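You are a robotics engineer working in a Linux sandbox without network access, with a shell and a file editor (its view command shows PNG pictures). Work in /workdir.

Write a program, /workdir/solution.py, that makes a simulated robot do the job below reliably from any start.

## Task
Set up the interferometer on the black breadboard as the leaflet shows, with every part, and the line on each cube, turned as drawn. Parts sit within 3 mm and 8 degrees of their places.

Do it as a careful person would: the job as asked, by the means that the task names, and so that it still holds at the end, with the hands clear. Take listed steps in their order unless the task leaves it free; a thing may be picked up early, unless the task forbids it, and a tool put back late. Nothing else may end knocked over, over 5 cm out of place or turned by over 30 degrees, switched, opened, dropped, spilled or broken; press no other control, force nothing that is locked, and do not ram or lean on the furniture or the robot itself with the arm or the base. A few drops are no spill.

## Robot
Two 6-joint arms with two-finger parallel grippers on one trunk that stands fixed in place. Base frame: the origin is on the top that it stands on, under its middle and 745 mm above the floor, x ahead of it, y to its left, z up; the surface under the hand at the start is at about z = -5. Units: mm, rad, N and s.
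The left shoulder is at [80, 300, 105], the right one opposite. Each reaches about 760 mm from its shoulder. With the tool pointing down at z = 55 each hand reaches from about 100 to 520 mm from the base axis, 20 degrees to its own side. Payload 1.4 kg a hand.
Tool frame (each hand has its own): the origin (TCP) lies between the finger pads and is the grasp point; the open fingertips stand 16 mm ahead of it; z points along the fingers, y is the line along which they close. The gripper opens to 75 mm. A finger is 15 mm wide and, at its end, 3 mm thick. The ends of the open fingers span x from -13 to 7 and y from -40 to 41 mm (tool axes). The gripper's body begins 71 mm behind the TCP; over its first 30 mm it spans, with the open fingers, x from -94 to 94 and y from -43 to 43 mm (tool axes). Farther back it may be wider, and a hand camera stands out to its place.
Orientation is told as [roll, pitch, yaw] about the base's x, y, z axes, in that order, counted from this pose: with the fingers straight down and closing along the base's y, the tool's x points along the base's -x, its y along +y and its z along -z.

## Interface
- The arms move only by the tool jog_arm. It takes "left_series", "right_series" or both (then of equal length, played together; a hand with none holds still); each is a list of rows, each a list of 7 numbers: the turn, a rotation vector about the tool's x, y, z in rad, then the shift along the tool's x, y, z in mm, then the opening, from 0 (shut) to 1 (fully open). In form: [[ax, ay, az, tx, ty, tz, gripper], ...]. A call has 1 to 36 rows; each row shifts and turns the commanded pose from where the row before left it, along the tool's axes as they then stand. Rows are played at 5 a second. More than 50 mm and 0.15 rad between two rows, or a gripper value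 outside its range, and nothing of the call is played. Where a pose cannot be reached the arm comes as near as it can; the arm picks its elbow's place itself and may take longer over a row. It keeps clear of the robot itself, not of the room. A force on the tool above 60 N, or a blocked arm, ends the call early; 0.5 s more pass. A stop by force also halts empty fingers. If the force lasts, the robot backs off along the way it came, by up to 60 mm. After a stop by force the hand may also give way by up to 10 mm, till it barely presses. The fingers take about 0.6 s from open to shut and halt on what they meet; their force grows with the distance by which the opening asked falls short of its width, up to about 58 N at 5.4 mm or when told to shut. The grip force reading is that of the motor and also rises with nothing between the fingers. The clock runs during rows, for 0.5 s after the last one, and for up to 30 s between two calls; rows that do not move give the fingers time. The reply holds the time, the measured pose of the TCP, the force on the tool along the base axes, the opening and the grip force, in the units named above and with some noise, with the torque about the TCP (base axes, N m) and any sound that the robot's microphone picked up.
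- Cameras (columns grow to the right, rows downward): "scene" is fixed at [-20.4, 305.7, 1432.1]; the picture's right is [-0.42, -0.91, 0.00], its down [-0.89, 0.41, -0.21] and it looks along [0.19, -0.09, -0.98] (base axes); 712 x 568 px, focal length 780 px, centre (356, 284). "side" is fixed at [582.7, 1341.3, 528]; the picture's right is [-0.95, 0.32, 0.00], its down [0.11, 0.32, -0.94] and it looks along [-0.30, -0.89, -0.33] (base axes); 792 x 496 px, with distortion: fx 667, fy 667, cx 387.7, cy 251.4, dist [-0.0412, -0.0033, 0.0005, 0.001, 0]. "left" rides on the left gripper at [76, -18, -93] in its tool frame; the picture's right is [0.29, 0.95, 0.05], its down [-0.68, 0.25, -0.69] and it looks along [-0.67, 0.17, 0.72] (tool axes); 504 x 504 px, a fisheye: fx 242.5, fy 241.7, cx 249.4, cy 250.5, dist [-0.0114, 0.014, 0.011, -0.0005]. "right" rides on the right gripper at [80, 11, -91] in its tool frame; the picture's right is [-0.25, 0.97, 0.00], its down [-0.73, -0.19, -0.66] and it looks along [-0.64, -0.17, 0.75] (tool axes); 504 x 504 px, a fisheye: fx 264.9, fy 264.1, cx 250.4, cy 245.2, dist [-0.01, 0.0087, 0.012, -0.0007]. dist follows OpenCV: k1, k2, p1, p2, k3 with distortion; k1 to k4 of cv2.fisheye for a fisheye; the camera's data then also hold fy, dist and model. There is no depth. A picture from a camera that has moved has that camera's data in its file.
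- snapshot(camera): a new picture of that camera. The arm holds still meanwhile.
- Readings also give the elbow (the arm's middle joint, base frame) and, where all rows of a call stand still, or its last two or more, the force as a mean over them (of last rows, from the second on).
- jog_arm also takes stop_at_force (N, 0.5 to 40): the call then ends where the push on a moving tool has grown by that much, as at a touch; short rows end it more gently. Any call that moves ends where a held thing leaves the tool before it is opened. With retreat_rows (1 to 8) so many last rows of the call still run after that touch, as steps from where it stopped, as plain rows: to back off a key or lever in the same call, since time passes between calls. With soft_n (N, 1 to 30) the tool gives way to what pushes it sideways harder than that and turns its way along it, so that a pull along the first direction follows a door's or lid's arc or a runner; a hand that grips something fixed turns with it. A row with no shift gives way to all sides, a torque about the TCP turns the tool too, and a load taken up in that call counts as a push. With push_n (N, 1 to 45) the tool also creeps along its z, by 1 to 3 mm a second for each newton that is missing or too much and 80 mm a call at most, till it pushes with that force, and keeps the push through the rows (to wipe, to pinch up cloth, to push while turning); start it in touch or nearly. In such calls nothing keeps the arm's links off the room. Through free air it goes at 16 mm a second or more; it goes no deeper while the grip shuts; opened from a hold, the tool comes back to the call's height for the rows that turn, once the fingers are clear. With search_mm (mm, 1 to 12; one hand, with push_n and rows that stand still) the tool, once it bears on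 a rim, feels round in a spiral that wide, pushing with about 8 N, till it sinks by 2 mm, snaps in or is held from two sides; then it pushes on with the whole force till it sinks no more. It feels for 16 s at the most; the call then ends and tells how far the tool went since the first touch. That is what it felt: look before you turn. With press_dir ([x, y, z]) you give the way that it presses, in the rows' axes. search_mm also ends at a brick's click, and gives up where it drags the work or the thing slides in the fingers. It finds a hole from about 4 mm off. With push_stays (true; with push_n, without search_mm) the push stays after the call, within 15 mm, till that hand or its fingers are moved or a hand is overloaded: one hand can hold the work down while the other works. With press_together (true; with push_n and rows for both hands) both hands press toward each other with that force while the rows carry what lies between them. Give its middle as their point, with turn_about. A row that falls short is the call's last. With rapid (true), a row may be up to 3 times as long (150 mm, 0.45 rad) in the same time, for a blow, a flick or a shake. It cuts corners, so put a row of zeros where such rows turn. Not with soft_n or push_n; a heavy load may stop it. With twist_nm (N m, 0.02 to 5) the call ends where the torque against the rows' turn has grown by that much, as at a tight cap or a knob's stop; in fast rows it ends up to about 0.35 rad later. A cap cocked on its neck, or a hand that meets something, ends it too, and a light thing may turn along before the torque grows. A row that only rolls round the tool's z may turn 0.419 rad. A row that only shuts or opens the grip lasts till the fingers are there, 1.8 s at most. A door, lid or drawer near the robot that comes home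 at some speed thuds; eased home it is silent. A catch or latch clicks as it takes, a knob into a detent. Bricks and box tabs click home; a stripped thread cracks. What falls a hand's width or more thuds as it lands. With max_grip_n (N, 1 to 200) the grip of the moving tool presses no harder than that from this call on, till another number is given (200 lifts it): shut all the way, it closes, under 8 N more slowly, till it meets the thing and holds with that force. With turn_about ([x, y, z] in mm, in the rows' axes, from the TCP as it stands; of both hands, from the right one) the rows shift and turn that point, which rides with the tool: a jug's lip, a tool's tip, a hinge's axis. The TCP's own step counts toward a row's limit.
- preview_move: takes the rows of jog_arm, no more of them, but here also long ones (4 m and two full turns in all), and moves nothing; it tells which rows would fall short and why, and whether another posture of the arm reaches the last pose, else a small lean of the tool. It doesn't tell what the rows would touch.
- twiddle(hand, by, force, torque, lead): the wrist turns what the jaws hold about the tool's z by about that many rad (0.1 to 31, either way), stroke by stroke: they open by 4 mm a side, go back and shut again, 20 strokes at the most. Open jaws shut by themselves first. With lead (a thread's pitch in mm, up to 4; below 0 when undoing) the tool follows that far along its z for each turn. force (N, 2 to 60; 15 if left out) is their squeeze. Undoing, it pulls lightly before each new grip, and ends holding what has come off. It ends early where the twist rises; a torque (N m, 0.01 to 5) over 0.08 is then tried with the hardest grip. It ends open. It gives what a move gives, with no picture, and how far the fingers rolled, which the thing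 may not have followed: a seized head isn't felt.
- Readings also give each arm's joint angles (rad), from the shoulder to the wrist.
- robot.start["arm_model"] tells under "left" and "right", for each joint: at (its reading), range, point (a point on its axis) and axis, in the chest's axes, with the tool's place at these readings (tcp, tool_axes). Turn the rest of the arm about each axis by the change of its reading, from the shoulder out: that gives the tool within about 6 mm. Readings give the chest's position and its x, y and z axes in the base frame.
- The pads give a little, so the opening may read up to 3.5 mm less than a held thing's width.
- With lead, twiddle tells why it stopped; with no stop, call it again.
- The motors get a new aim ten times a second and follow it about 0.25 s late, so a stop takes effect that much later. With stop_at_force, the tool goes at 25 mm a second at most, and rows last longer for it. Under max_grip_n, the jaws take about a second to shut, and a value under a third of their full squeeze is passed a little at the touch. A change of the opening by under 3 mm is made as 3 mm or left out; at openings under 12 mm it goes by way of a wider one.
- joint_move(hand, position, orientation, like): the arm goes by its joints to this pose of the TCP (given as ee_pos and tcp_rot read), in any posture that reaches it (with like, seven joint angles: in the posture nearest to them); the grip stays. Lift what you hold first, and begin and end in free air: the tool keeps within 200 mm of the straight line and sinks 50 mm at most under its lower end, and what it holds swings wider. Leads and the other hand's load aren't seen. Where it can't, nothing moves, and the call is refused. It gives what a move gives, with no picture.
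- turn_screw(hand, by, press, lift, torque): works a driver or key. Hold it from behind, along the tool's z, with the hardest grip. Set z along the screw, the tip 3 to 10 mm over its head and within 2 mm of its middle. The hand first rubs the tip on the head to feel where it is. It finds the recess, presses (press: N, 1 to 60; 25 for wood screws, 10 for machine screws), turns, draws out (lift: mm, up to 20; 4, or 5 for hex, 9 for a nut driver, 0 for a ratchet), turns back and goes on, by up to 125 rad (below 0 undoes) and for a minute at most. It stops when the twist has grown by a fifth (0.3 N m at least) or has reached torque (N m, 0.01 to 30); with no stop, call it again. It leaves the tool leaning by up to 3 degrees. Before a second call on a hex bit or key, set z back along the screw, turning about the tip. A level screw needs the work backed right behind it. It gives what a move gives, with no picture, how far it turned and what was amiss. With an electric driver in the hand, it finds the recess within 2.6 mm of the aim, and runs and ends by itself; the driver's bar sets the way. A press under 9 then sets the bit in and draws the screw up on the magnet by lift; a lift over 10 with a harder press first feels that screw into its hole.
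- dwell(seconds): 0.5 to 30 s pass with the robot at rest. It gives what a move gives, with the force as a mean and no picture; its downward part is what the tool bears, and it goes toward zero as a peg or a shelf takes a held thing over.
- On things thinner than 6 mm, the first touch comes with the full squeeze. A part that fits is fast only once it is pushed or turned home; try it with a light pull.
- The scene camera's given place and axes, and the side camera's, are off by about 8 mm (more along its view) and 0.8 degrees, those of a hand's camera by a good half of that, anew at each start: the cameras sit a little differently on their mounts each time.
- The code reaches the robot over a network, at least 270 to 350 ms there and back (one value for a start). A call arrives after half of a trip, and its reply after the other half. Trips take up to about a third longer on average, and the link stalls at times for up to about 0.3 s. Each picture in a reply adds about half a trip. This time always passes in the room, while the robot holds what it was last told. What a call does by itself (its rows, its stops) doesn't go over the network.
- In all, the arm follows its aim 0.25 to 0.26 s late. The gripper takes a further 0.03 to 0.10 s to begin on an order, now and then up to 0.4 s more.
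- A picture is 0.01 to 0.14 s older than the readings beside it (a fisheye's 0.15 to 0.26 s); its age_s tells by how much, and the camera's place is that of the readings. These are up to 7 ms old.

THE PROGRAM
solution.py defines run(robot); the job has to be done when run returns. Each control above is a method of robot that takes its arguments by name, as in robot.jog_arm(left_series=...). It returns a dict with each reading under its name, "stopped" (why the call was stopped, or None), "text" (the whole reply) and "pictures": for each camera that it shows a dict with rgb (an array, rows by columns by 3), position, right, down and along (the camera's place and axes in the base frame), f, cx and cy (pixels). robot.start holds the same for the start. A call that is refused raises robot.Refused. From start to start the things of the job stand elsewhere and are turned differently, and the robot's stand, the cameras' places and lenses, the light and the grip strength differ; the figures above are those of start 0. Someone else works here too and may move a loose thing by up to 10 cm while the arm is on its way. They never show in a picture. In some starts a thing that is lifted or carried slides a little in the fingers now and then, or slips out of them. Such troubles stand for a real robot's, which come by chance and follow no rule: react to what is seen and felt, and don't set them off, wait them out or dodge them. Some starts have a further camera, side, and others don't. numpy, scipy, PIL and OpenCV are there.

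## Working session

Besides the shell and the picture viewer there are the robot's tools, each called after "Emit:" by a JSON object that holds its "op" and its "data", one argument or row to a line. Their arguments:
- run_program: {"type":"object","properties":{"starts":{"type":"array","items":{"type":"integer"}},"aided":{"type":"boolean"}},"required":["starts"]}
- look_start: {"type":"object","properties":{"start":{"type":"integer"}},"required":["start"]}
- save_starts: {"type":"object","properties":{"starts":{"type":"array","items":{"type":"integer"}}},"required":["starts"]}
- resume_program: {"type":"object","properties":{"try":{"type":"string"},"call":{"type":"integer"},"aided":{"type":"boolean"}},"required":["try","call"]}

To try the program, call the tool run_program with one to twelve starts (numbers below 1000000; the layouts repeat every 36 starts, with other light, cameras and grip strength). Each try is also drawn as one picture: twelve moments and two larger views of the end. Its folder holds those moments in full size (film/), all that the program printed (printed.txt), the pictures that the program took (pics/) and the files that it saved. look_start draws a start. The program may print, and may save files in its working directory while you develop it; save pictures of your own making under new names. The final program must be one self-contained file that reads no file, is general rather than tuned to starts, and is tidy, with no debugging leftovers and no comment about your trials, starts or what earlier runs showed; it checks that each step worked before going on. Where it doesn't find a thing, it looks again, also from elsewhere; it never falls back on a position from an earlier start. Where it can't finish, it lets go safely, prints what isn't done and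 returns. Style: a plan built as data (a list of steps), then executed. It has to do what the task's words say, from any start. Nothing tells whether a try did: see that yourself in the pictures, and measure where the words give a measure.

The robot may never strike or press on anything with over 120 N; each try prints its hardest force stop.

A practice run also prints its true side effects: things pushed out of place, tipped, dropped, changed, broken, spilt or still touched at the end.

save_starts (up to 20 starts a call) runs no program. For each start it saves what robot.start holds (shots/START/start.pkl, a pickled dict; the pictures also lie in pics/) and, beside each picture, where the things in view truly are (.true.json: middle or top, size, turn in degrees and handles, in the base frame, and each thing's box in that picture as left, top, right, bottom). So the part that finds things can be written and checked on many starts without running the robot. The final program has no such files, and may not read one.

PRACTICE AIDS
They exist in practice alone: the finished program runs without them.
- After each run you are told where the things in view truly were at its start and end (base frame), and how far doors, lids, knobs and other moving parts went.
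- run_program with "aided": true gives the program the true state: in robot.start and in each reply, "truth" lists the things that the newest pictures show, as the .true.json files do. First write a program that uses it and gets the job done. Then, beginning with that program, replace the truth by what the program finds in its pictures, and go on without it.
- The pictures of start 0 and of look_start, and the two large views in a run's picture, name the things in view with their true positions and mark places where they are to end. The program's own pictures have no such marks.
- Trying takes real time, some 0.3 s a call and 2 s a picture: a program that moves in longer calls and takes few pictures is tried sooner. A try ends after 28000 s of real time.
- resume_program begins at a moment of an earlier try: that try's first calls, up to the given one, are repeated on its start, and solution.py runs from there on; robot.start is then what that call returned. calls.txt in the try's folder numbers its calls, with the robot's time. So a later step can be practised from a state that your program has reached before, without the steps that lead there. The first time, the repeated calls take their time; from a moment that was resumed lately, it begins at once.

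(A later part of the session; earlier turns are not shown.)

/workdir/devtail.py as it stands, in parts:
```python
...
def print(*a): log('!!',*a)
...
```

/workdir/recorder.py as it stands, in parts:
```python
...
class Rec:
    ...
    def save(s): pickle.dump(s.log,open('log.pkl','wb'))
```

Emit:
{"op": "run_program", "data": {
  "starts": [1555,1602,1630,1670]
}}

```text
start 1555: the program ran to its end; ended at 1482 s after 747 calls; force stops 0; side effects: none; picture: runs/051_start1555/film.png
truly, at the start (base frame, mm): diode laser middle [105.0, 60.0, 38.0], turned -110.0 degrees; expander lens middle [377.0, 42.0, 39.0], turned -158.0 degrees; cube platform middle [559.0, 419.0, 27.0], turned 102.0 degrees; cube platform middle [286.0, -121.0, 27.0], turned 159.0 degrees; steering mirror middle [428.0, 441.0, 39.0], turned -23.0 degrees; steering mirror middle [32.0, 442.0, 39.0], turned -28.0 degrees; phase plate holder middle [147.0, -139.0, 26.0], turned -11.0 degrees; fringe screen middle [325.0, 508.0, 46.0], turned -68.0 degrees; beam trap middle [523.0, 503.0, 38.0], turned 0.0 degrees; beam splitter cube middle [142.0, 21.0, 9.0], turned -136.0 degrees; beam splitter cube middle [136.0, 119.0, 9.0], turned 147.0 degrees; phase plate middle [386.0, -103.0, 24.0], turned 79.0 degrees; cage rod middle [268.0, -332.0, 62.0], turned -127.0 degrees; cage rod middle [303.0, -358.0, 62.0], turned -127.0 degrees; cage rod middle [338.0, -384.0, 62.0], turned -127.0 degrees; target cell middle [332.0, -259.0, 6.0], turned -111.0 degrees
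truly, at the end (base frame, mm): diode laser middle [224.0, 385.0, 54.0], turned -92.0 degrees; expander lens middle [223.0, 325.0, 56.0], turned 178.0 degrees; cube platform middle [304.0, 142.0, 44.0], turned 89.0 degrees; cube platform middle [222.0, 264.0, 44.0], turned 89.0 degrees; steering mirror middle [218.0, 142.0, 56.0], turned 134.0 degrees; steering mirror middle [308.0, 265.0, 56.0], turned -46.0 degrees; phase plate holder middle [305.0, 203.0, 42.0], turned -1.0 degrees; fringe screen middle [303.0, 81.0, 58.0], turned 179.0 degrees; beam trap middle [364.0, 141.0, 54.0], turned -91.0 degrees; beam splitter cube middle [221.0, 264.0, 81.0], turned -92.0 degrees; beam splitter cube middle [304.0, 141.0, 81.0], turned -91.0 degrees; phase plate middle [305.0, 202.0, 84.0], turned 179.0 degrees; cage plate middle [174.0, -640.0, 3.0], turned -85.0 degrees; cage plate middle [277.0, -646.0, 3.0], turned -95.0 degrees; cage base middle [290.0, -494.0, 8.0], turned -40.0 degrees; cage rod middle [268.0, -332.0, 62.0], turned -127.0 degrees
Setback: no hand can get at the part.
Setback: the laser has slipped out of the fingers.
Setback: the laser isn't where it was expected.
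All parts are seated as drawn.

start 1602: the program ran to its end; ended at 1086 s after 516 calls; force stops 0; side effects: none; picture: runs/051_start1602/film.png
truly, at the start (base frame, mm): diode laser middle [260.0, -302.0, 37.0], turned 5.0 degrees; expander lens middle [372.0, 257.0, 39.0], turned 13.0 degrees; cube platform middle [108.0, 180.0, 26.0], turned 41.0 degrees; cube platform middle [287.0, 398.0, 26.0], turned -54.0 degrees; steering mirror middle [-42.0, 154.0, 39.0], turned 180.0 degrees; steering mirror middle [400.0, 103.0, 39.0], turned 30.0 degrees; phase plate holder middle [424.0, -323.0, 25.0], turned 70.0 degrees; fringe screen middle [272.0, 327.0, 46.0], turned 120.0 degrees; beam trap middle [380.0, -85.0, 37.0], turned 34.0 degrees; beam splitter cube middle [392.0, 29.0, 7.0], turned 142.0 degrees; beam splitter cube middle [406.0, -35.0, 7.0], turned -50.0 degrees; phase plate middle [345.0, -262.0, 22.0], turned 79.0 degrees; phase plate stand middle [345.0, -262.0, 2.0], turned -101.0 degrees; post stand middle [272.0, 327.0, 8.0], turned -82.0 degrees; target cell middle [289.0, -358.0, 3.0], turned -61.0 degrees; objective cell middle [343.0, -431.0, 3.0], turned -42.0 degrees
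truly, at the end (base frame, mm): diode laser middle [159.0, 226.0, 55.0], turned -84.0 degrees; expander lens middle [165.0, 163.0, 56.0], turned 6.0 degrees; cube platform middle [172.0, 99.0, 43.0], turned -84.0 degrees; cube platform middle [275.0, -20.0, 43.0], turned -84.0 degrees; steering mirror middle [183.0, -31.0, 56.0], turned 140.0 degrees; steering mirror middle [263.0, 110.0, 56.0], turned -38.0 degrees; phase plate holder middle [268.0, 44.0, 42.0], turned -175.0 degrees; fringe screen middle [282.0, -84.0, 59.0], turned -174.0 degrees; beam trap middle [338.0, -13.0, 54.0], turned -84.0 degrees; beam splitter cube middle [171.0, 100.0, 83.0], turned 96.0 degrees; beam splitter cube middle [274.0, -20.0, 83.0], turned 96.0 degrees; phase plate middle [269.0, 44.0, 86.0], turned 5.0 degrees; cage rod middle [276.0, -536.0, 66.0], turned -73.0 degrees; lamp puck middle [169.0, -407.0, 9.0], turned -57.0 degrees; cage rod middle [322.0, -522.0, 66.0], turned -73.0 degrees; cage base middle [287.0, -684.0, 6.0], turned -64.0 degrees
All parts are seated as drawn.

start 1630: the program ran to its end; ended at 1327 s after 658 calls; force stops 0; side effects: none; picture: runs/051_start1630/film.png
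truly, at the start (base frame, mm): diode laser middle [413.0, -12.0, 36.0], turned -12.0 degrees; expander lens middle [566.0, 363.0, 38.0], turned 48.0 degrees; cube platform middle [421.0, 428.0, 25.0], turned 60.0 degrees; cube platform middle [11.0, -92.0, 25.0], turned -101.0 degrees; steering mirror middle [163.0, 91.0, 38.0], turned 178.0 degrees; steering mirror middle [523.0, -222.0, 38.0], turned -20.0 degrees; phase plate holder middle [126.0, 190.0, 24.0], turned -63.0 degrees; fringe screen middle [352.0, 326.0, 45.0], turned 107.0 degrees; beam trap middle [459.0, 114.0, 36.0], turned -35.0 degrees; beam splitter cube middle [202.0, -213.0, 5.0], turned 86.0 degrees; beam splitter cube middle [301.0, -363.0, 5.0], turned 68.0 degrees; phase plate middle [307.0, -257.0, 21.0], turned 99.0 degrees; post stand middle [352.0, 326.0, 6.0], turned -93.0 degrees; objective cell middle [391.0, -366.0, 1.0], turned -132.0 degrees; phase plate stand middle [307.0, -257.0, 0.0], turned -81.0 degrees; post stand middle [307.0, -161.0, 6.0], turned 73.0 degrees
truly, at the end (base frame, mm): diode laser middle [229.0, 261.0, 54.0], turned -95.0 degrees; expander lens middle [224.0, 196.0, 56.0], turned 173.0 degrees; cube platform middle [219.0, 130.0, 43.0], turned 84.0 degrees; cube platform middle [300.0, -8.0, 43.0], turned -94.0 degrees; steering mirror middle [206.0, -3.0, 56.0], turned 130.0 degrees; steering mirror middle [313.0, 125.0, 56.0], turned -50.0 degrees; phase plate holder middle [306.0, 58.0, 41.0], turned 177.0 degrees; fringe screen middle [295.0, -74.0, 59.0], turned 175.0 degrees; beam trap middle [365.0, -13.0, 54.0], turned -94.0 degrees; beam splitter cube middle [300.0, -8.0, 83.0], turned 86.0 degrees; beam splitter cube middle [220.0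, 131.0, 83.0], turned 84.0 degrees; phase plate middle [306.0, 58.0, 86.0], turned 177.0 degrees; cage rod middle [158.0, -453.0, 59.0], turned -122.0 degrees; cage rod middle [196.0, -476.0, 59.0], turned -122.0 degrees; cage rod middle [233.0, -499.0, 59.0], turned -122.0 degrees; cage base middle [179.0, -644.0, 4.0], turned -43.0 degrees
Setback: the left arm was stopped: out of reach.
Setback: the left arm was stopped: stopped in row 6 (left hand): the held thing left the tool; the commanded pose is now the measured one.
All parts are seated as drawn.

start 1670: the program ran to its end; ended at 906 s after 436 calls; force stops 0; side effects: none; picture: runs/051_start1670/film.png
truly, at the start (base frame, mm): diode laser middle [400.0, 319.0, 39.0], turned 1.0 degrees; expander lens middle [91.0, 102.0, 41.0], turned -15.0 degrees; cube platform middle [127.0, 449.0, 28.0], turned -81.0 degrees; cube platform middle [341.0, 69.0, 28.0], turned -24.0 degrees; steering mirror middle [101.0, 522.0, 41.0], turned 91.0 degrees; steering mirror middle [1.0, 410.0, 41.0], turned 180.0 degrees; phase plate holder middle [398.0, 599.0, 27.0], turned 105.0 degrees; fringe screen middle [316.0, 754.0, 48.0], turned 50.0 degrees; beam trap middle [136.0, 582.0, 39.0], turned 6.0 degrees; beam splitter cube middle [473.0, 170.0, 8.0], turned -35.0 degrees; beam splitter cube middle [415.0, 44.0, 8.0], turned -120.0 degrees; phase plate middle [374.0, 139.0, 24.0], turned 83.0 degrees; cage rod middle [404.0, -213.0, 68.0], turned -140.0 degrees; cage rod middle [373.0, -176.0, 68.0], turned -140.0 degrees; cage rod middle [342.0, -140.0, 68.0], turned -140.0 degrees; post stand middle [295.0, 201.0, 10.0], turned -67.0 degrees
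truly, at the end (base frame, mm): diode laser middle [197.0, 618.0, 57.0], turned -90.0 degrees; expander lens middle [198.0, 554.0, 58.0], turned 2.0 degrees; cube platform middle [200.0, 488.0, 46.0], turned -89.0 degrees; cube platform middle [294.0, 361.0, 46.0], turned 0.0 degrees; steering mirror middle [201.0, 356.0, 58.0], turned 137.0 degrees; steering mirror middle [293.0, 493.0, 58.0], turned -44.0 degrees; phase plate holder middle [292.0, 425.0, 44.0], turned 2.0 degrees; fringe screen middle [295.0, 296.0, 61.0], turned 1.0 degrees; beam trap middle [358.0, 362.0, 57.0], turned -90.0 degrees; beam splitter cube middle [200.0, 488.0, 85.0], turned 91.0 degrees; beam splitter cube middle [293.0, 361.0, 85.0], turned -90.0 degrees; phase plate middle [293.0, 425.0, 89.0], turned -178.0 degrees; cage plate middle [228.0, -427.0, 1.0], turned -85.0 degrees; cage plate middle [305.0, -401.0, 1.0], turned -56.0 degrees; post stand middle [316.0, 754.0, 10.0], turned -104.0 degrees
All parts are seated as drawn.
```

```bash
cd /workdir && cp ends.txt ends_045.txt && cat > ends.txt <<'EOF'
1555 224 385 54 -92 223 325 56 178 304 142 44 89 222 264 44 89 218 142 56 134 308 265 56 -46 305 203 42 -1 303 81 58 179 364 141 54 -91 221 264 81 -92 304 141 81 -91 305 202 84 179
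1602 159 226 55 -84 165 163 56 6 172 99 43 -84 275 -20 43 -84 183 -31 56 140 263 110 56 -38 268 44 42 -175 282 -84 59 -174 338 -13 54 -84 171 100 83 96 274 -20 83 96 269 44 86 5
1630 229 261 54 -95 224 196 56 173 219 130 43 84 300 -8 43 -94 206 -3 56 130 313 125 56 -50 306 58 41 177 295 -74 59 175 365 -13 54 -94 300 -8 83 86 220 131 83 84 306 58 86 177
1670 197 618 57 -90 198 554 58 2 200 488 46 -89 294 361 46 0 201 356 58 137 293 493 58 -44 292 425 44 2 295 296 61 1 358 362 57 -90 200 488 85 91 293 361 85 -90 293 425 89 -178
EOF
python3 judge.py; ls runs/051_start1555 runs/051_start1630
```

```text
1555 scale 0.969 max xy 0.8 mm max z 0.8 mm max turn 1.0 deg [-1 -1  0  0  0  0  0  0  0 -1  0  0]
1602 scale 1.031 max xy 1.2 mm max z 0.4 mm max turn 1.1 deg [ 0  0  0  0 -1  1 -1  0  0  0  0 -1]
1630 scale 1.054 max xy 1.1 mm max z 0.6 mm max turn 2.4 deg [ 0 -2 -1  1  0  0  2  0  1  1 -1  2]
1670 scale 1.041 max xy 1.0 mm max z 0.7 mm max turn 1.3 deg [-1  1  0 -1  1  0  1  0 -1  0 -1  1]
runs/051_start1555:
calls.txt
film
film.png
pics
printed.txt
solution.py

runs/051_start1630:
calls.txt
film
film.png
pics
printed.txt
solution.py
```

View /workdir/runs/051_start1555/film.png

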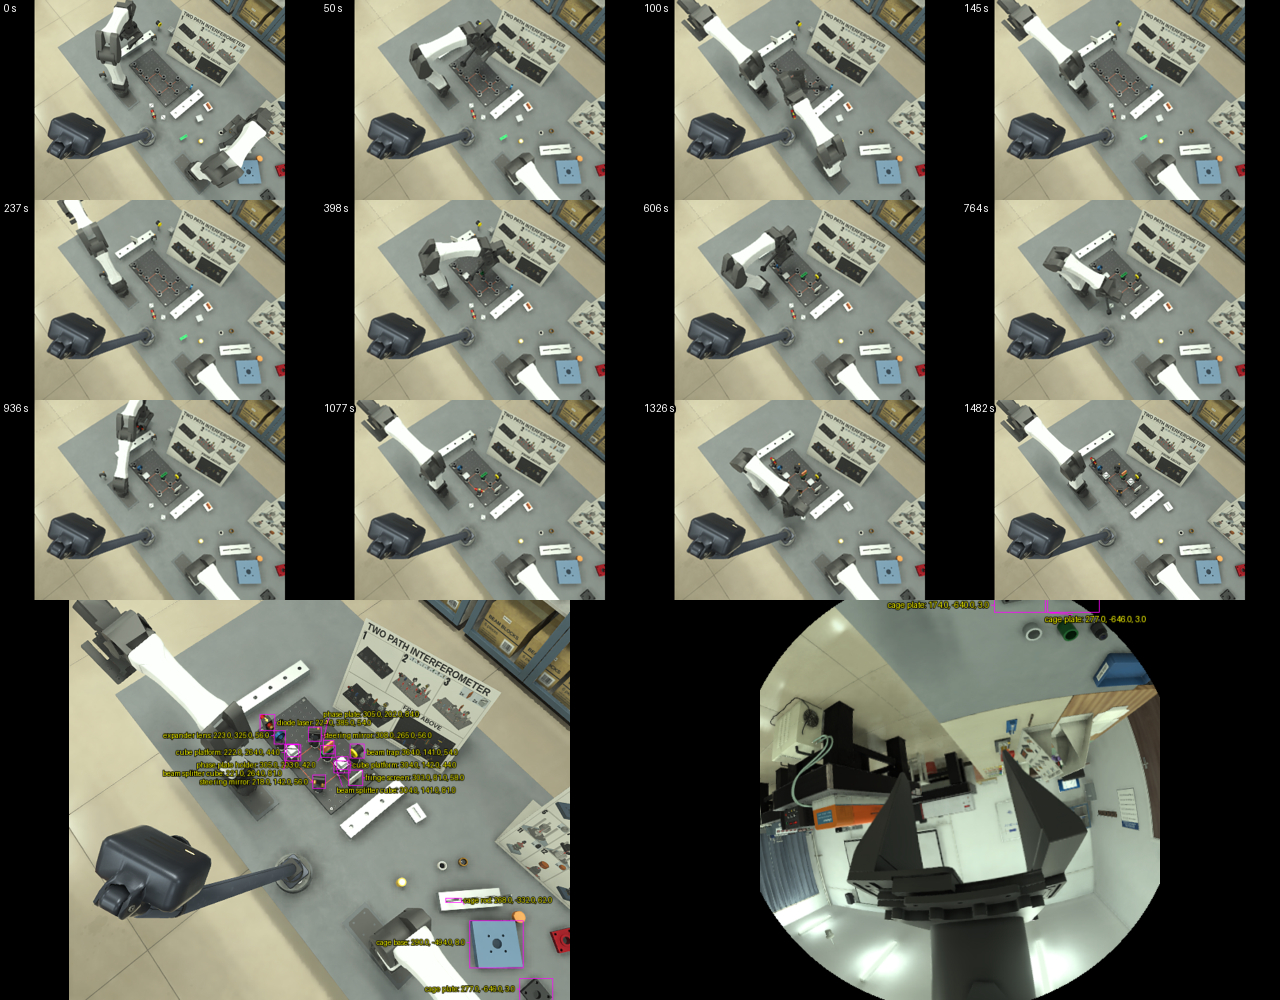

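Emit:
{"op": "run_program", "data": {
  "starts": [1703,1748,1789,1826]
}}

```text
start 1703: the program ran to its end; ended at 1196 s after 602 calls; force stops 0; side effects: none; picture: runs/052_start1703/film.png
truly, at the start (base frame, mm): diode laser middle [495.0, 124.0, 37.0], turned -101.0 degrees; expander lens middle [67.0, -98.0, 38.0], turned 49.0 degrees; cube platform middle [335.0, 252.0, 26.0], turned 108.0 degrees; cube platform middle [446.0, 12.0, 26.0], turned 112.0 degrees; steering mirror middle [27.0, 144.0, 38.0], turned 111.0 degrees; steering mirror middle [-2.0, -106.0, 38.0], turned 33.0 degrees; phase plate holder middle [245.0, -497.0, 25.0], turned 70.0 degrees; fringe screen middle [318.0, 135.0, 45.0], turned -166.0 degrees; beam trap middle [405.0, -328.0, 37.0], turned -157.0 degrees; beam splitter cube middle [220.0, -451.0, 8.0], turned -133.0 degrees; beam splitter cube middle [369.0, -262.0, 8.0], turned 8.0 degrees; phase plate middle [430.0, -402.0, 23.0], turned 87.0 degrees; post stand middle [279.0, -311.0, 20.0], turned 78.0 degrees; phase plate stand middle [430.0, -402.0, 3.0], turned -93.0 degrees; post stand middle [318.0, 135.0, 9.0], turned -104.0 degrees; leaflet middle [571.0, -155.0, 119.0], turned -95.0 degrees
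truly, at the end (base frame, mm): diode laser middle [201.0, 69.0, 53.0], turned -97.0 degrees; expander lens middle [194.0, 9.0, 55.0], turned 173.0 degrees; cube platform middle [186.0, -52.0, 43.0], turned 80.0 degrees; cube platform middle [257.0, -184.0, 43.0], turned 174.0 degrees; steering mirror middle [169.0, -176.0, 55.0], turned 129.0 degrees; steering mirror middle [274.0, -61.0, 55.0], turned -52.0 degrees; phase plate holder middle [265.0, -123.0, 42.0], turned 175.0 degrees; fringe screen middle [250.0, -245.0, 58.0], turned 174.0 degrees; beam trap middle [317.0, -191.0, 53.0], turned -95.0 degrees; beam splitter cube middle [257.0, -184.0, 80.0], turned -96.0 degrees; beam splitter cube middle [187.0, -53.0, 80.0], turned -100.0 degrees; phase plate middle [265.0, -124.0, 83.0], turned 175.0 degrees; lamp puck middle [114.0, -557.0, 11.0], turned -114.0 degrees; cage rod middle [196.0, -680.0, 59.0], turned -93.0 degrees; target cell middle [182.0, -563.0, 4.0], turned -134.0 degrees; cage rod middle [237.0, -683.0, 59.0], turned -93.0 degrees
While carrying the mirror: the left arm can't go straight there.
All parts are seated as drawn.

start 1748: the program ran to its end; ended at 3467 s after 1780 calls; force stops 0; side effects: none; picture: runs/052_start1748/film.png
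truly, at the start (base frame, mm): diode laser middle [434.0, 137.0, 41.0], turned -119.0 degrees; expander lens middle [219.0, 366.0, 43.0], turned -158.0 degrees; cube platform middle [216.0, -165.0, 31.0], turned 41.0 degrees; cube platform middle [451.0, -18.0, 31.0], turned 179.0 degrees; steering mirror middle [357.0, -459.0, 43.0], turned 63.0 degrees; steering mirror middle [342.0, -195.0, 43.0], turned -18.0 degrees; phase plate holder middle [204.0, 119.0, 29.0], turned 19.0 degrees; fringe screen middle [330.0, 270.0, 50.0], turned -24.0 degrees; beam trap middle [166.0, -37.0, 41.0], turned 34.0 degrees; beam splitter cube middle [157.0, -164.0, 12.0], turned -3.0 degrees; beam splitter cube middle [346.0, -314.0, 12.0], turned -155.0 degrees; phase plate middle [425.0, -366.0, 27.0], turned 76.0 degrees; post stand middle [330.0, 270.0, 13.0], turned -77.0 degrees; post stand middle [341.0, -256.0, 13.0], turned -89.0 degrees; phase plate stand middle [425.0, -366.0, 7.0], turned -104.0 degrees; objective cell middle [476.0, -469.0, 8.0], turned -114.0 degrees
truly, at the end (base frame, mm): diode laser middle [246.0, 140.0, 58.0], turned -89.0 degrees; expander lens middle [247.0, 79.0, 59.0], turned -179.0 degrees; cube platform middle [338.0, -104.0, 47.0], turned 180.0 degrees; cube platform middle [249.0, 17.0, 47.0], turned -177.0 degrees; steering mirror middle [249.0, -108.0, 59.0], turned 141.0 degrees; steering mirror middle [337.0, 21.0, 59.0], turned -43.0 degrees; phase plate holder middle [336.0, -43.0, 46.0], turned 1.0 degrees; fringe screen middle [339.0, -166.0, 62.0], turned 1.0 degrees; beam trap middle [399.0, -103.0, 57.0], turned -87.0 degrees; beam splitter cube middle [338.0, -104.0, 85.0], turned 90.0 degrees; beam splitter cube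 middle [248.0, 18.0, 85.0], turned -87.0 degrees; phase plate middle [336.0, -42.0, 88.0], turned -179.0 degrees; cage rod middle [259.0, -614.0, 70.0], turned -106.0 degrees; cage rod middle [304.0, -627.0, 70.0], turned -106.0 degrees; lamp puck middle [250.0, -525.0, 15.0], turned -121.0 degrees; cage rod middle [349.0, -640.0, 70.0], turned -106.0 degrees
While carrying the platform: the right arm can't go straight there.
Setback: there is no place to put the platform.
Setback: the left arm was stopped: stopped in row 10 (left hand): the held thing left the tool; the commanded pose is now the measured one.
All parts are seated as drawn.

start 1789: the program ran to its end; ended at 1596 s after 733 calls; force stops 0; side effects: none; picture: runs/052_start1789/film.png
truly, at the start (base frame, mm): diode laser middle [258.0, -448.0, 39.0], turned -150.0 degrees; expander lens middle [389.0, -445.0, 40.0], turned -118.0 degrees; cube platform middle [264.0, 261.0, 28.0], turned 88.0 degrees; cube platform middle [153.0, -176.0, 28.0], turned 64.0 degrees; steering mirror middle [87.0, -108.0, 40.0], turned 117.0 degrees; steering mirror middle [461.0, -145.0, 40.0], turned -99.0 degrees; phase plate holder middle [430.0, 264.0, 26.0], turned 165.0 degrees; fringe screen middle [271.0, 161.0, 47.0], turned -81.0 degrees; beam trap middle [413.0, 123.0, 38.0], turned -26.0 degrees; beam splitter cube middle [471.0, -482.0, 9.0], turned 129.0 degrees; beam splitter cube middle [351.0, -545.0, 9.0], turned -122.0 degrees; phase plate middle [455.0, -405.0, 24.0], turned 76.0 degrees; lamp puck middle [262.0, -600.0, 10.0], turned -95.0 degrees; post stand middle [271.0, 161.0, 10.0], turned -79.0 degrees; target cell middle [397.0, -589.0, 5.0], turned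 -64.0 degrees; cage rod middle [404.0, -740.0, 61.0], turned -55.0 degrees
truly, at the end (base frame, mm): diode laser middle [246.0, 56.0, 55.0], turned -83.0 degrees; expander lens middle [253.0, -6.0, 57.0], turned 6.0 degrees; cube platform middle [361.0, -184.0, 44.0], turned 9.0 degrees; cube platform middle [259.0, -69.0, 44.0], turned -83.0 degrees; steering mirror middle [349.0, -56.0, 57.0], turned -37.0 degrees; steering mirror middle [271.0, -196.0, 57.0], turned 144.0 degrees; phase plate holder middle [354.0, -121.0, 43.0], turned -174.0 degrees; fringe screen middle [367.0, -246.0, 60.0], turned -173.0 degrees; beam trap middle [422.0, -177.0, 55.0], turned -83.0 degrees; beam splitter cube middle [259.0, -69.0, 83.0], turned -82.0 degrees; beam splitter cube middle [361.0, -184.0, 83.0], turned -81.0 degrees; phase plate middle [353.0, -122.0, 86.0], turned -174.0 degrees; lamp puck middle [262.0, -600.0, 10.0], turned -95.0 degrees
While carrying the mirror: the left arm can't go straight there.
Setback: the platform has slipped out of the fingers.
While carrying the platform: the left arm can't go straight there.
All parts are seated as drawn.

start 1826: the program ran to its end; ended at 1269 s after 619 calls; force stops 0; side effects: none; picture: runs/052_start1826/film.png
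truly, at the start (base frame, mm): diode laser middle [207.0, 247.0, 38.0], turned -18.0 degrees; expander lens middle [292.0, -61.0, 40.0], turned -103.0 degrees; cube platform middle [446.0, 207.0, 27.0], turned -49.0 degrees; cube platform middle [191.0, 98.0, 27.0], turned 156.0 degrees; steering mirror middle [495.0, -164.0, 40.0], turned -108.0 degrees; steering mirror middle [215.0, 402.0, 40.0], turned -14.0 degrees; phase plate holder middle [438.0, 2.0, 25.0], turned 115.0 degrees; fringe screen middle [392.0, 438.0, 47.0], turned -39.0 degrees; beam trap middle [366.0, -64.0, 38.0], turned -63.0 degrees; beam splitter cube middle [372.0, -181.0, 7.0], turned -1.0 degrees; beam splitter cube middle [142.0, -152.0, 7.0], turned -49.0 degrees; phase plate middle [323.0, -247.0, 23.0], turned 96.0 degrees; phase plate stand middle [323.0, -247.0, 2.0], turned -84.0 degrees; objective cell middle [401.0, -391.0, 2.0], turned -144.0 degrees; target cell middle [302.0, -379.0, 2.0], turned -113.0 degrees; post stand middle [392.0, 438.0, 8.0], turned -106.0 degrees
truly, at the end (base frame, mm): diode laser middle [261.0, 313.0, 56.0], turned -95.0 degrees; expander lens middle [256.0, 248.0, 57.0], turned -7.0 degrees; cube platform middle [329.0, 44.0, 44.0], turned -6.0 degrees; cube platform middle [249.0, 184.0, 44.0], turned 87.0 degrees; steering mirror middle [343.0, 177.0, 57.0], turned -50.0 degrees; steering mirror middle [235.0, 51.0, 57.0], turned 130.0 degrees; phase plate holder middle [335.0, 110.0, 43.0], turned 173.0 degrees; fringe screen middle [323.0, -21.0, 60.0], turned -5.0 degrees; beam trap middle [393.0, 39.0, 55.0], turned -95.0 degrees; beam splitter cube middle [249.0, 184.0, 84.0], turned 87.0 degrees; beam splitter cube middle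 [328.0, 45.0, 84.0], turned -96.0 degrees; phase plate middle [335.0, 110.0, 88.0], turned -7.0 degrees; cage base middle [212.0, -605.0, 6.0], turned -56.0 degrees; cage rod middle [245.0, -434.0, 65.0], turned -117.0 degrees; cage plate middle [157.0, -742.0, -1.0], turned -127.0 degrees; cage rod middle [288.0, -456.0, 65.0], turned -117.0 degrees
While carrying the plate: the right arm can't go straight there.
Setback: the plate isn't where it was expected.
Setback: the plate isn't where it was expected.
All parts are seated as drawn.
```

```bash
cd /workdir && cat >> ends.txt <<'EOF'
1703 201 69 53 -97 194 9 55 173 186 -52 43 80 257 -184 43 174 169 -176 55 129 274 -61 55 -52 265 -123 42 175 250 -245 58 174 317 -191 53 -95 257 -184 80 -96 187 -53 80 -100 265 -124 83 175
1748 246 140 58 -89 247 79 59 -179 338 -104 47 180 249 17 47 -177 249 -108 59 141 337 21 59 -43 336 -43 46 1 339 -166 62 1 399 -103 57 -87 338 -104 85 90 248 18 85 -87 336 -42 88 -179
1789 246 56 55 -83 253 -6 57 6 361 -184 44 9 259 -69 44 -83 349 -56 57 -37 271 -196 57 144 354 -121 43 -174 367 -246 60 -173 422 -177 55 -83 259 -69 83 -82 361 -184 83 -81 353 -122 86 -174
1826 261 313 56 -95 256 248 57 -7 329 44 44 -6 249 184 44 87 343 177 57 -50 235 51 57 130 335 110 43 173 323 -21 60 -5 393 39 55 -95 249 184 84 87 328 45 84 -96 335 110 88 -7
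EOF
python3 judge.py; for s in 1748 1826; do cat runs/052_start$s/printed.txt; done; head -5 runs/052_start1748/calls.txt
```

```text
1555 scale 0.969 max xy 0.8 mm max z 0.8 mm max turn 1.0 deg [-1 -1  0  0  0  0  0  0  0 -1  0  0]
1602 scale 1.031 max xy 1.2 mm max z 0.4 mm max turn 1.1 deg [ 0  0  0  0 -1  1 -1  0  0  0  0 -1]
1630 scale 1.054 max xy 1.1 mm max z 0.6 mm max turn 2.4 deg [ 0 -2 -1  1  0  0  2  0  1  1 -1  2]
1670 scale 1.041 max xy 1.0 mm max z 0.7 mm max turn 1.3 deg [-1  1  0 -1  1  0  1  0 -1  0 -1  1]
1703 scale 0.982 max xy 1.0 mm max z 0.7 mm max turn 3.2 deg [ 0  0 -3  1  1  0  2  1  2  1 -3  2]
1748 scale 0.989 max xy 0.8 mm max z 0.5 mm max turn 4.7 deg [ 0  0 -1  2  5  1  0  0  2 -1  2  0]
1789 scale 1.007 max xy 1.0 mm max z 0.4 mm max turn 2.8 deg [1 0 3 1 2 3 0 1 1 2 3 0]
1826 scale 1.049 max xy 1.1 mm max z 0.5 mm max turn 2.2 deg [ 0 -2 -1  2  0  0 -2  0  0  2 -1 -2]
While carrying the platform: the right arm can't go straight there.
Setback: there is no place to put the platform.
Setback: the left arm was stopped: stopped in row 10 (left hand): the held thing left the tool; the commanded pose is now the measured one.
All parts are seated as drawn.
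While carrying the plate: the right arm can't go straight there.
Setback: the plate isn't where it was expected.
Setback: the plate isn't where it was expected.
All parts are seated as drawn.
1 5.3 s jog_arm
2 10.8 s jog_arm
3 11.2 s snapshot
4 14.1 s preview_move
5 20.5 s jog_arm
```

View /workdir/runs/052_start1748/film.png

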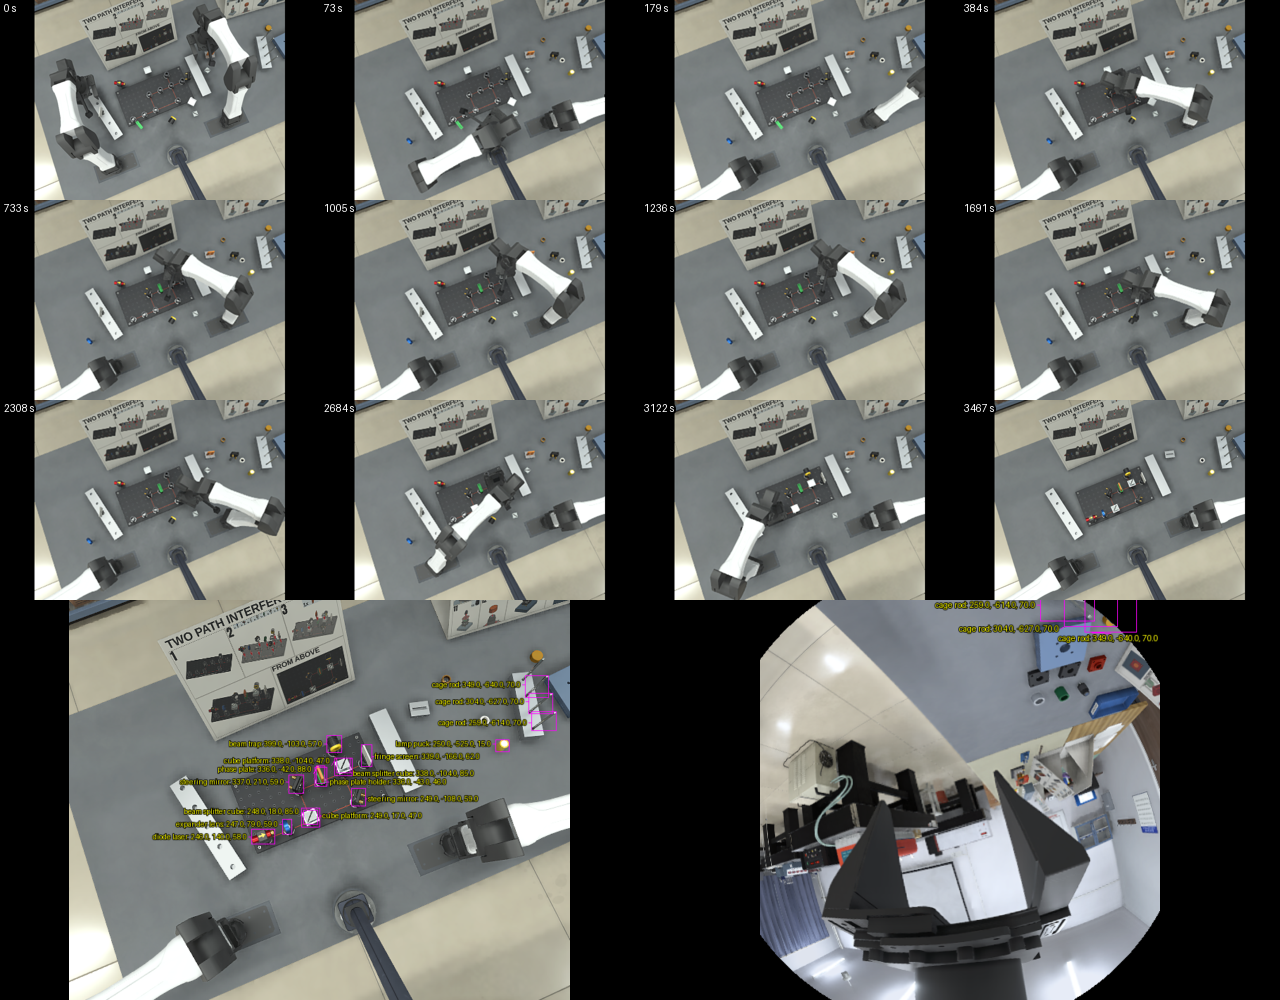

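```bash
cd /workdir && ls runs/052_start1748/pics | wc -l; ls runs/052_start1748/pics | grep png | tr '\n' ' ' | cut -c1-3000; echo; awk '$2>560 && $2<760' runs/052_start1748/calls.txt | tr '\n' ';' | cut -c1-3000; cat t102.py; grep -n "def fit_held" -A32 src/*.py | cut -d- -f3- 
```

```text
562
000_left.png 000_right.png 000_scene.png 000_side.png 005_scene.png 009_left.png 012_left.png 016_left.png 020_left.png 023_left.png 027_left.png 031_left.png 034_left.png 038_left.png 041_left.png 045_left.png 049_left.png 052_left.png 056_left.png 063_right.png 066_right.png 070_right.png 074_right.png 077_right.png 081_right.png 084_right.png 088_right.png 091_right.png 095_right.png 098_right.png 1004_right.png 1011_right.png 1020_right.png 1027_right.png 102_right.png 1034_right.png 1043_right.png 1051_right.png 105_right.png 1060_right.png 1072_right.png 1081_right.png 1093_right.png 109_right.png 1102_right.png 1110_right.png 1123_right.png 1132_right.png 1140_right.png 1150_right.png 115_right.png 1160_right.png 1170_right.png 1180_right.png 1190_right.png 1197_right.png 119_right.png 1206_right.png 1217_right.png 1227_right.png 122_right.png 1235_right.png 1246_right.png 1255_right.png 125_right.png 1267_right.png 1277_right.png 1288_right.png 129_right.png 1303_scene.png 1306_right.png 1309_right.png 1312_right.png 1315_right.png 1318_right.png 1321_right.png 1324_right.png 1329_left.png 132_right.png 1332_left.png 1335_left.png 1338_left.png 1343_right.png 1348_left.png 1353_right.png 135_right.png 1360_right.png 1364_right.png 1372_right.png 1381_right.png 1387_left.png 1392_left.png 1395_left.png 139_right.png 1402_left.png 1405_scene.png 1408_right.png 1411_right.png 1414_right.png 1417_right.png 1420_right.png 1426_left.png 1429_left.png 142_right.png 1432_left.png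 1435_left.png 1439_left.png 1442_left.png 1454_left.png 1462_left.png 1469_left.png 146_right.png 1481_left.png 1490_left.png 1497_left.png 149_right.png 1506_left.png 1517_left.png 1530_left.png 1535_right.png 1539_right.png 153_right.png 1542_right.png 1553_right.png 1559_right.png 1572_right.png 1577_left.png 1582_left.png 1585_left.png 158_left.png 1595_left.png 1598_left.png 1610_scene.png 1613_right.png 1616_right.png 1619_right.png 1622_right.png 1627_left.png 162_left.png 1630_left.png 1633_left.png 1638_left.png 1641_left.png 1652_left.png 1655_left.png 165_left.png 1660_left.png 1663_left.png 1674_left.png 1683_left.png 1694_left.png 169_left.png 1700_left.png 1706_left.png 1716_left.png 1721_right.png 1727_right.png 172_left.png 1730_right.png 1739_right.png 1745_right.png 1756_right.png 1759_right.png 175_left.png 1768_right.png 1772_right.png 1784_right.png 1787_right.png 178_left.png 1793_right.png 1796_right.png 1808_right.png 1811_right.png 1818_right.png 1821_right.png 182_left.png 1832_right.png 1835_scene.png 1838_right.png 1841_right.png 1844_right.png 1849_left.png 1852_left.png 185_left.png 191_right.png 197_right.png 200_right.png 219_right.png 223_right.png 230_right.png 234_right.png 246_right.png 249_right.png 253_right.png 256_right.png 265_right.png 275_right.png 283_right.png 291_right.png 299_right.png 307_right.png 314_right.png 323_right.png 330_right.png 337_right.png 344_right.png 350_right.png 358_right.png 367_right.png 377_right.png 3

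294 560.2 s jog_arm;295 560.5 s snapshot;296 562.3 s jog_arm;297 564.6 s jog_arm;298 567.0 s jog_arm;299 569.3 s jog_arm;300 570.8 s jog_arm;301 572.4 s jog_arm;302 572.8 s snapshot;303 574.6 s jog_arm;304 576.8 s jog_arm;305 578.9 s jog_arm;306 580.3 s jog_arm;307 582.0 s jog_arm;308 582.4 s snapshot;309 584.1 s jog_arm;310 586.4 s jog_arm;311 588.9 s jog_arm;312 591.0 s jog_arm;313 592.4 s jog_arm;314 594.1 s jog_arm;315 594.5 s snapshot;316 596.4 s jog_arm;317 598.7 s jog_arm;318 601.2 s jog_arm;319 603.6 s jog_arm;320 606.3 s jog_arm;321 608.4 s jog_arm;322 609.8 s jog_arm;323 611.5 s jog_arm;324 611.9 s snapshot;325 613.7 s jog_arm;326 615.9 s jog_arm;327 618.4 s jog_arm;328 620.9 s jog_arm;329 623.3 s jog_arm;330 625.4 s jog_arm;331 626.8 s jog_arm;332 628.5 s jog_arm;333 628.8 s snapshot;334 630.4 s jog_arm;335 632.7 s jog_arm;336 635.4 s jog_arm;337 637.8 s jog_arm;338 639.9 s jog_arm;339 641.3 s jog_arm;340 643.2 s jog_arm;341 643.5 s snapshot;342 645.2 s jog_arm;343 647.5 s jog_arm;344 649.9 s jog_arm;345 652.2 s jog_arm;346 653.6 s jog_arm;347 655.5 s jog_arm;348 655.9 s snapshot;349 657.6 s jog_arm;350 659.9 s jog_arm;351 662.5 s jog_arm;352 664.4 s jog_arm;353 665.9 s jog_arm;354 667.5 s jog_arm;355 667.9 s snapshot;356 669.7 s jog_arm;357 671.9 s jog_arm;358 674.4 s jog_arm;359 676.9 s jog_arm;360 679.3 s jog_arm;361 681.8 s jog_arm;362 683.8 s jog_arm;363 685.3 s jog_arm;364 687.2 s jog_arm;365 687.5 s snapshot;366 689.3 s jog_arm;367 691.6 s jog_arm;368 694.0 s jog_arm;369 696.7 s jog_arm;370 699.1 s jog_arm;371 701.4 s jog_arm;372 702.9 s jog_arm;373 704.7 s jog_arm;374 705.7 s preview_move;375 708.8 s jog_arm;376 709.1 s snapshot;377 710.7 s jog_arm;378 713.0 s jog_arm;379 715.5 s jog_arm;380 717.9 s jog_arm;381 720.0 s jog_arm;382 721.4 s jog_arm;383 723.3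 s jog_arm;384 723.7 s snapshot;385 725.2 s jog_arm;386 727.5 s jog_arm;387 730.0 s jog_arm;388 732.6 s jog_arm;389 735.1 s jog_arm;390 737.8 s jog_arm;391 739.8 s jog_arm;392 741.3 s jog_arm;393 743.1 s jog_arm;394 743.5 s snapshot;395 745.3 s jog_arm;396 747.6 s jog_arm;397 750.2 s jog_arm;398 752.5 s jog_arm;399 754.0 s jog_arm;400 755.8 s jog_arm;401 756.2 s snapshot;402 757.9 s jog_arm;
from tr import *
import glob,sys
def pitched(kind,size,view,T):
    moves=nudge(grid(np.arange(-2,3,2)*DEG,np.arange(-15,16,3)*DEG,[0],np.arange(-3,4,1.5),[0],np.arange(-6,7,1.5)))
    starts=moves@T
    fits=[refine(kind.shape,size,s,[view],(0.015,0.03,0.01,1,0.3,1.5),np.eye(4),(3,2,1.5,1.5)) for s in [T,*starts[np.argsort(-match(kind.shape,size,starts,[view]))[:10]]]]
    return max(fits,key=lambda F:outline_match(kind.shape,size,F,[view]))
if __name__=='__main__':
  for n,f in enumerate(sorted(glob.glob('runs/0[2345]*/dump.pkl'))):
    run=f.split('/')[1]
    if n%2!=int(sys.argv[1]) or run<'024': continue
    want={};m=0;cur=[]
    for l in open(f'runs/{run}/log.txt'):
        w=l.split()
        if len(w)<2: continue
        if w[1]=='MISS': m+=1
        if w[1]=='held' and m in(3,4): cur.append(int(w[0]))
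        if w[1] in('==','!!'):
            for i in cur: want[i]=m
            m=0;cur=[]
    if not want: continue
    L=pickle.load(open(f'runs/{run}/log.pkl','rb'));D=pickle.load(open(f,'rb'))
    for d in D['dump']:
        if d['f']=='fit_held' and d['i'] in want:
            j,T,cov=d['views'][0];v=View(list(L[j][2]['pictures'].values())[0],T,cov);k=KINDS[d['kind']];s=d['size'];F=pitched(k,s,v,d['fit'])
            G=inv(d['fit'])@F;eye=apply(inv(d['fit']),T[:3,3]);away=-unit(eye*(1,1,0))
            print(run,d['i'],d['kind'],'misses',want[d['i']],'score %.2f -> %.2f'%tuple(outline_match(k.shape,s,X,[v]) for X in (d['fit'],F)),'pitch %.1f'%(turn_of(F@inv(d['fit']))[1]/DEG),'aim (%.1f %.1f) dz %.1f'%(-G[:3,3]@away,-G[:3,3]@np.cross(EZ,away),G[2,3]),flush=True)
    del L
src/g_search.py:85:def fit_held(kind, size, view, T, downs, leeway):
    """Pose, in the tool frame, of a part that was at T and may since have rolled, or slid one of these ways."""
    moves = nudge(grid(np.arange(-8, 9, 2) * DEG, [0], [0], [0], [0], np.arange(-6, 16, 1.5)))
    fits = []
    for frame in spin(EY, downs):
        starts = frame @ moves @ inv(frame) @ T
        fits += [refine(kind.shape, size, start, [view], (0.015, 0, 0.01, leeway, 0.3, 1.5), frame, (3, 2, 1.5, 1.5))
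                 for start in [T, *starts[np.argsort(-match(kind.shape, size, starts, [view]))[:8]]]]
    return max(fits, key=lambda fit: outline_match(kind.shape, size, fit, [view])
               * (1 - 0.12 * ramp(norm(fit - T), 1, 6)))


def find_blobs(paint, radius, views, points, odds, count):
    """Those of the points where, given some odds for each, the views best agree on a lump of this paint and radius."""
    votes, voters = np.zeros(len(points)), np.full(len(points), 0.5)
    for view in views:
        sums = cv2.integral(view.paints[paint] * ((view.bare_table == 0) | (paint == "tinge")), sdepth=cv2.CV_32F) / 255
        scale = view.lens.focal[0] / norm(points - view.T[:3, 3], axis=1)
        seen = view.shows(points) & (scale > 0.4) & (scale < 2)
        pixels, scale = view.project(points[seen]), scale[seen]
        corners = grid((-1, 1), (-1, 1))
        inner, outer = (sample(sums, pixels[:, None] + half[:, None, None] * corners, border=cv2.BORDER_REPLICATE)
                        @ (1, -1, -1, 1) / (4 * half ** 2) for half in (radius * scale, 2 * radius * scale))
        votes[seen] += scale * np.maximum(inner - outer, 0) ** 0.3
        voters[seen] += scale
    scores = votes / voters + odds
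    points, scores = points[scores > 0.2], scores[scores > 0.2]
    around = KDTree(points).query_ball_point(points, 9)
    return peaks_among(points, scores * [s >= scores[near].max() for s, near in zip(scores, around)], 12, count)


def fit_tumbled(kind, size, views, place):
    """Pose of a part that lies anyhow, with its mark near a place."""
```

```bash
cd /workdir && python3 - <<'EOF'
import glob,re
from PIL import Image, ImageDraw
fs=sorted(glob.glob('runs/052_start1748/pics/*_right.png'),key=lambda f:int(re.findall(r'(\d+)_right',f)[0]))
ns=[int(re.findall(r'(\d+)_right',f)[0]) for f in fs]
print([n for n in ns if 240<n<1000])
sel=[249,253,256,265,275,299,344]+[min(ns,key=lambda n:abs(n-k)) for k in (450,600,800,1100,1288)]
W=Image.new('RGB',(4*400,3*400))
for i,n in enumerate(sel):
    im=Image.open(fs[ns.index(n)]).convert('RGB').crop((110,70,410,370)).resize((400,400),Image.LANCZOS)
    ImageDraw.Draw(im).text((5,5),str(n),fill=(255,255,0))
    W.paste(im,(i%4*400,i//4*400))
W.save('/tmp/m.png')
EOF
```

```text
[246, 249, 253, 256, 265, 275, 283, 291, 299, 307, 314, 323, 330, 337, 344, 350, 358, 367, 377, 385, 392, 400, 410, 422, 430, 441, 448, 458, 465, 472, 480, 491, 497, 507, 513, 520, 527, 535, 541, 551, 562, 570, 577, 589, 602, 608, 614, 624, 632, 638, 648, 655, 664, 670, 679, 686, 694, 704, 713, 720, 726, 733, 740, 752, 761, 769, 776, 782, 792, 801, 811, 819, 825, 831, 841, 848, 855, 862, 876, 886, 900, 913, 919, 933, 941, 949, 960, 973, 984, 996]
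```

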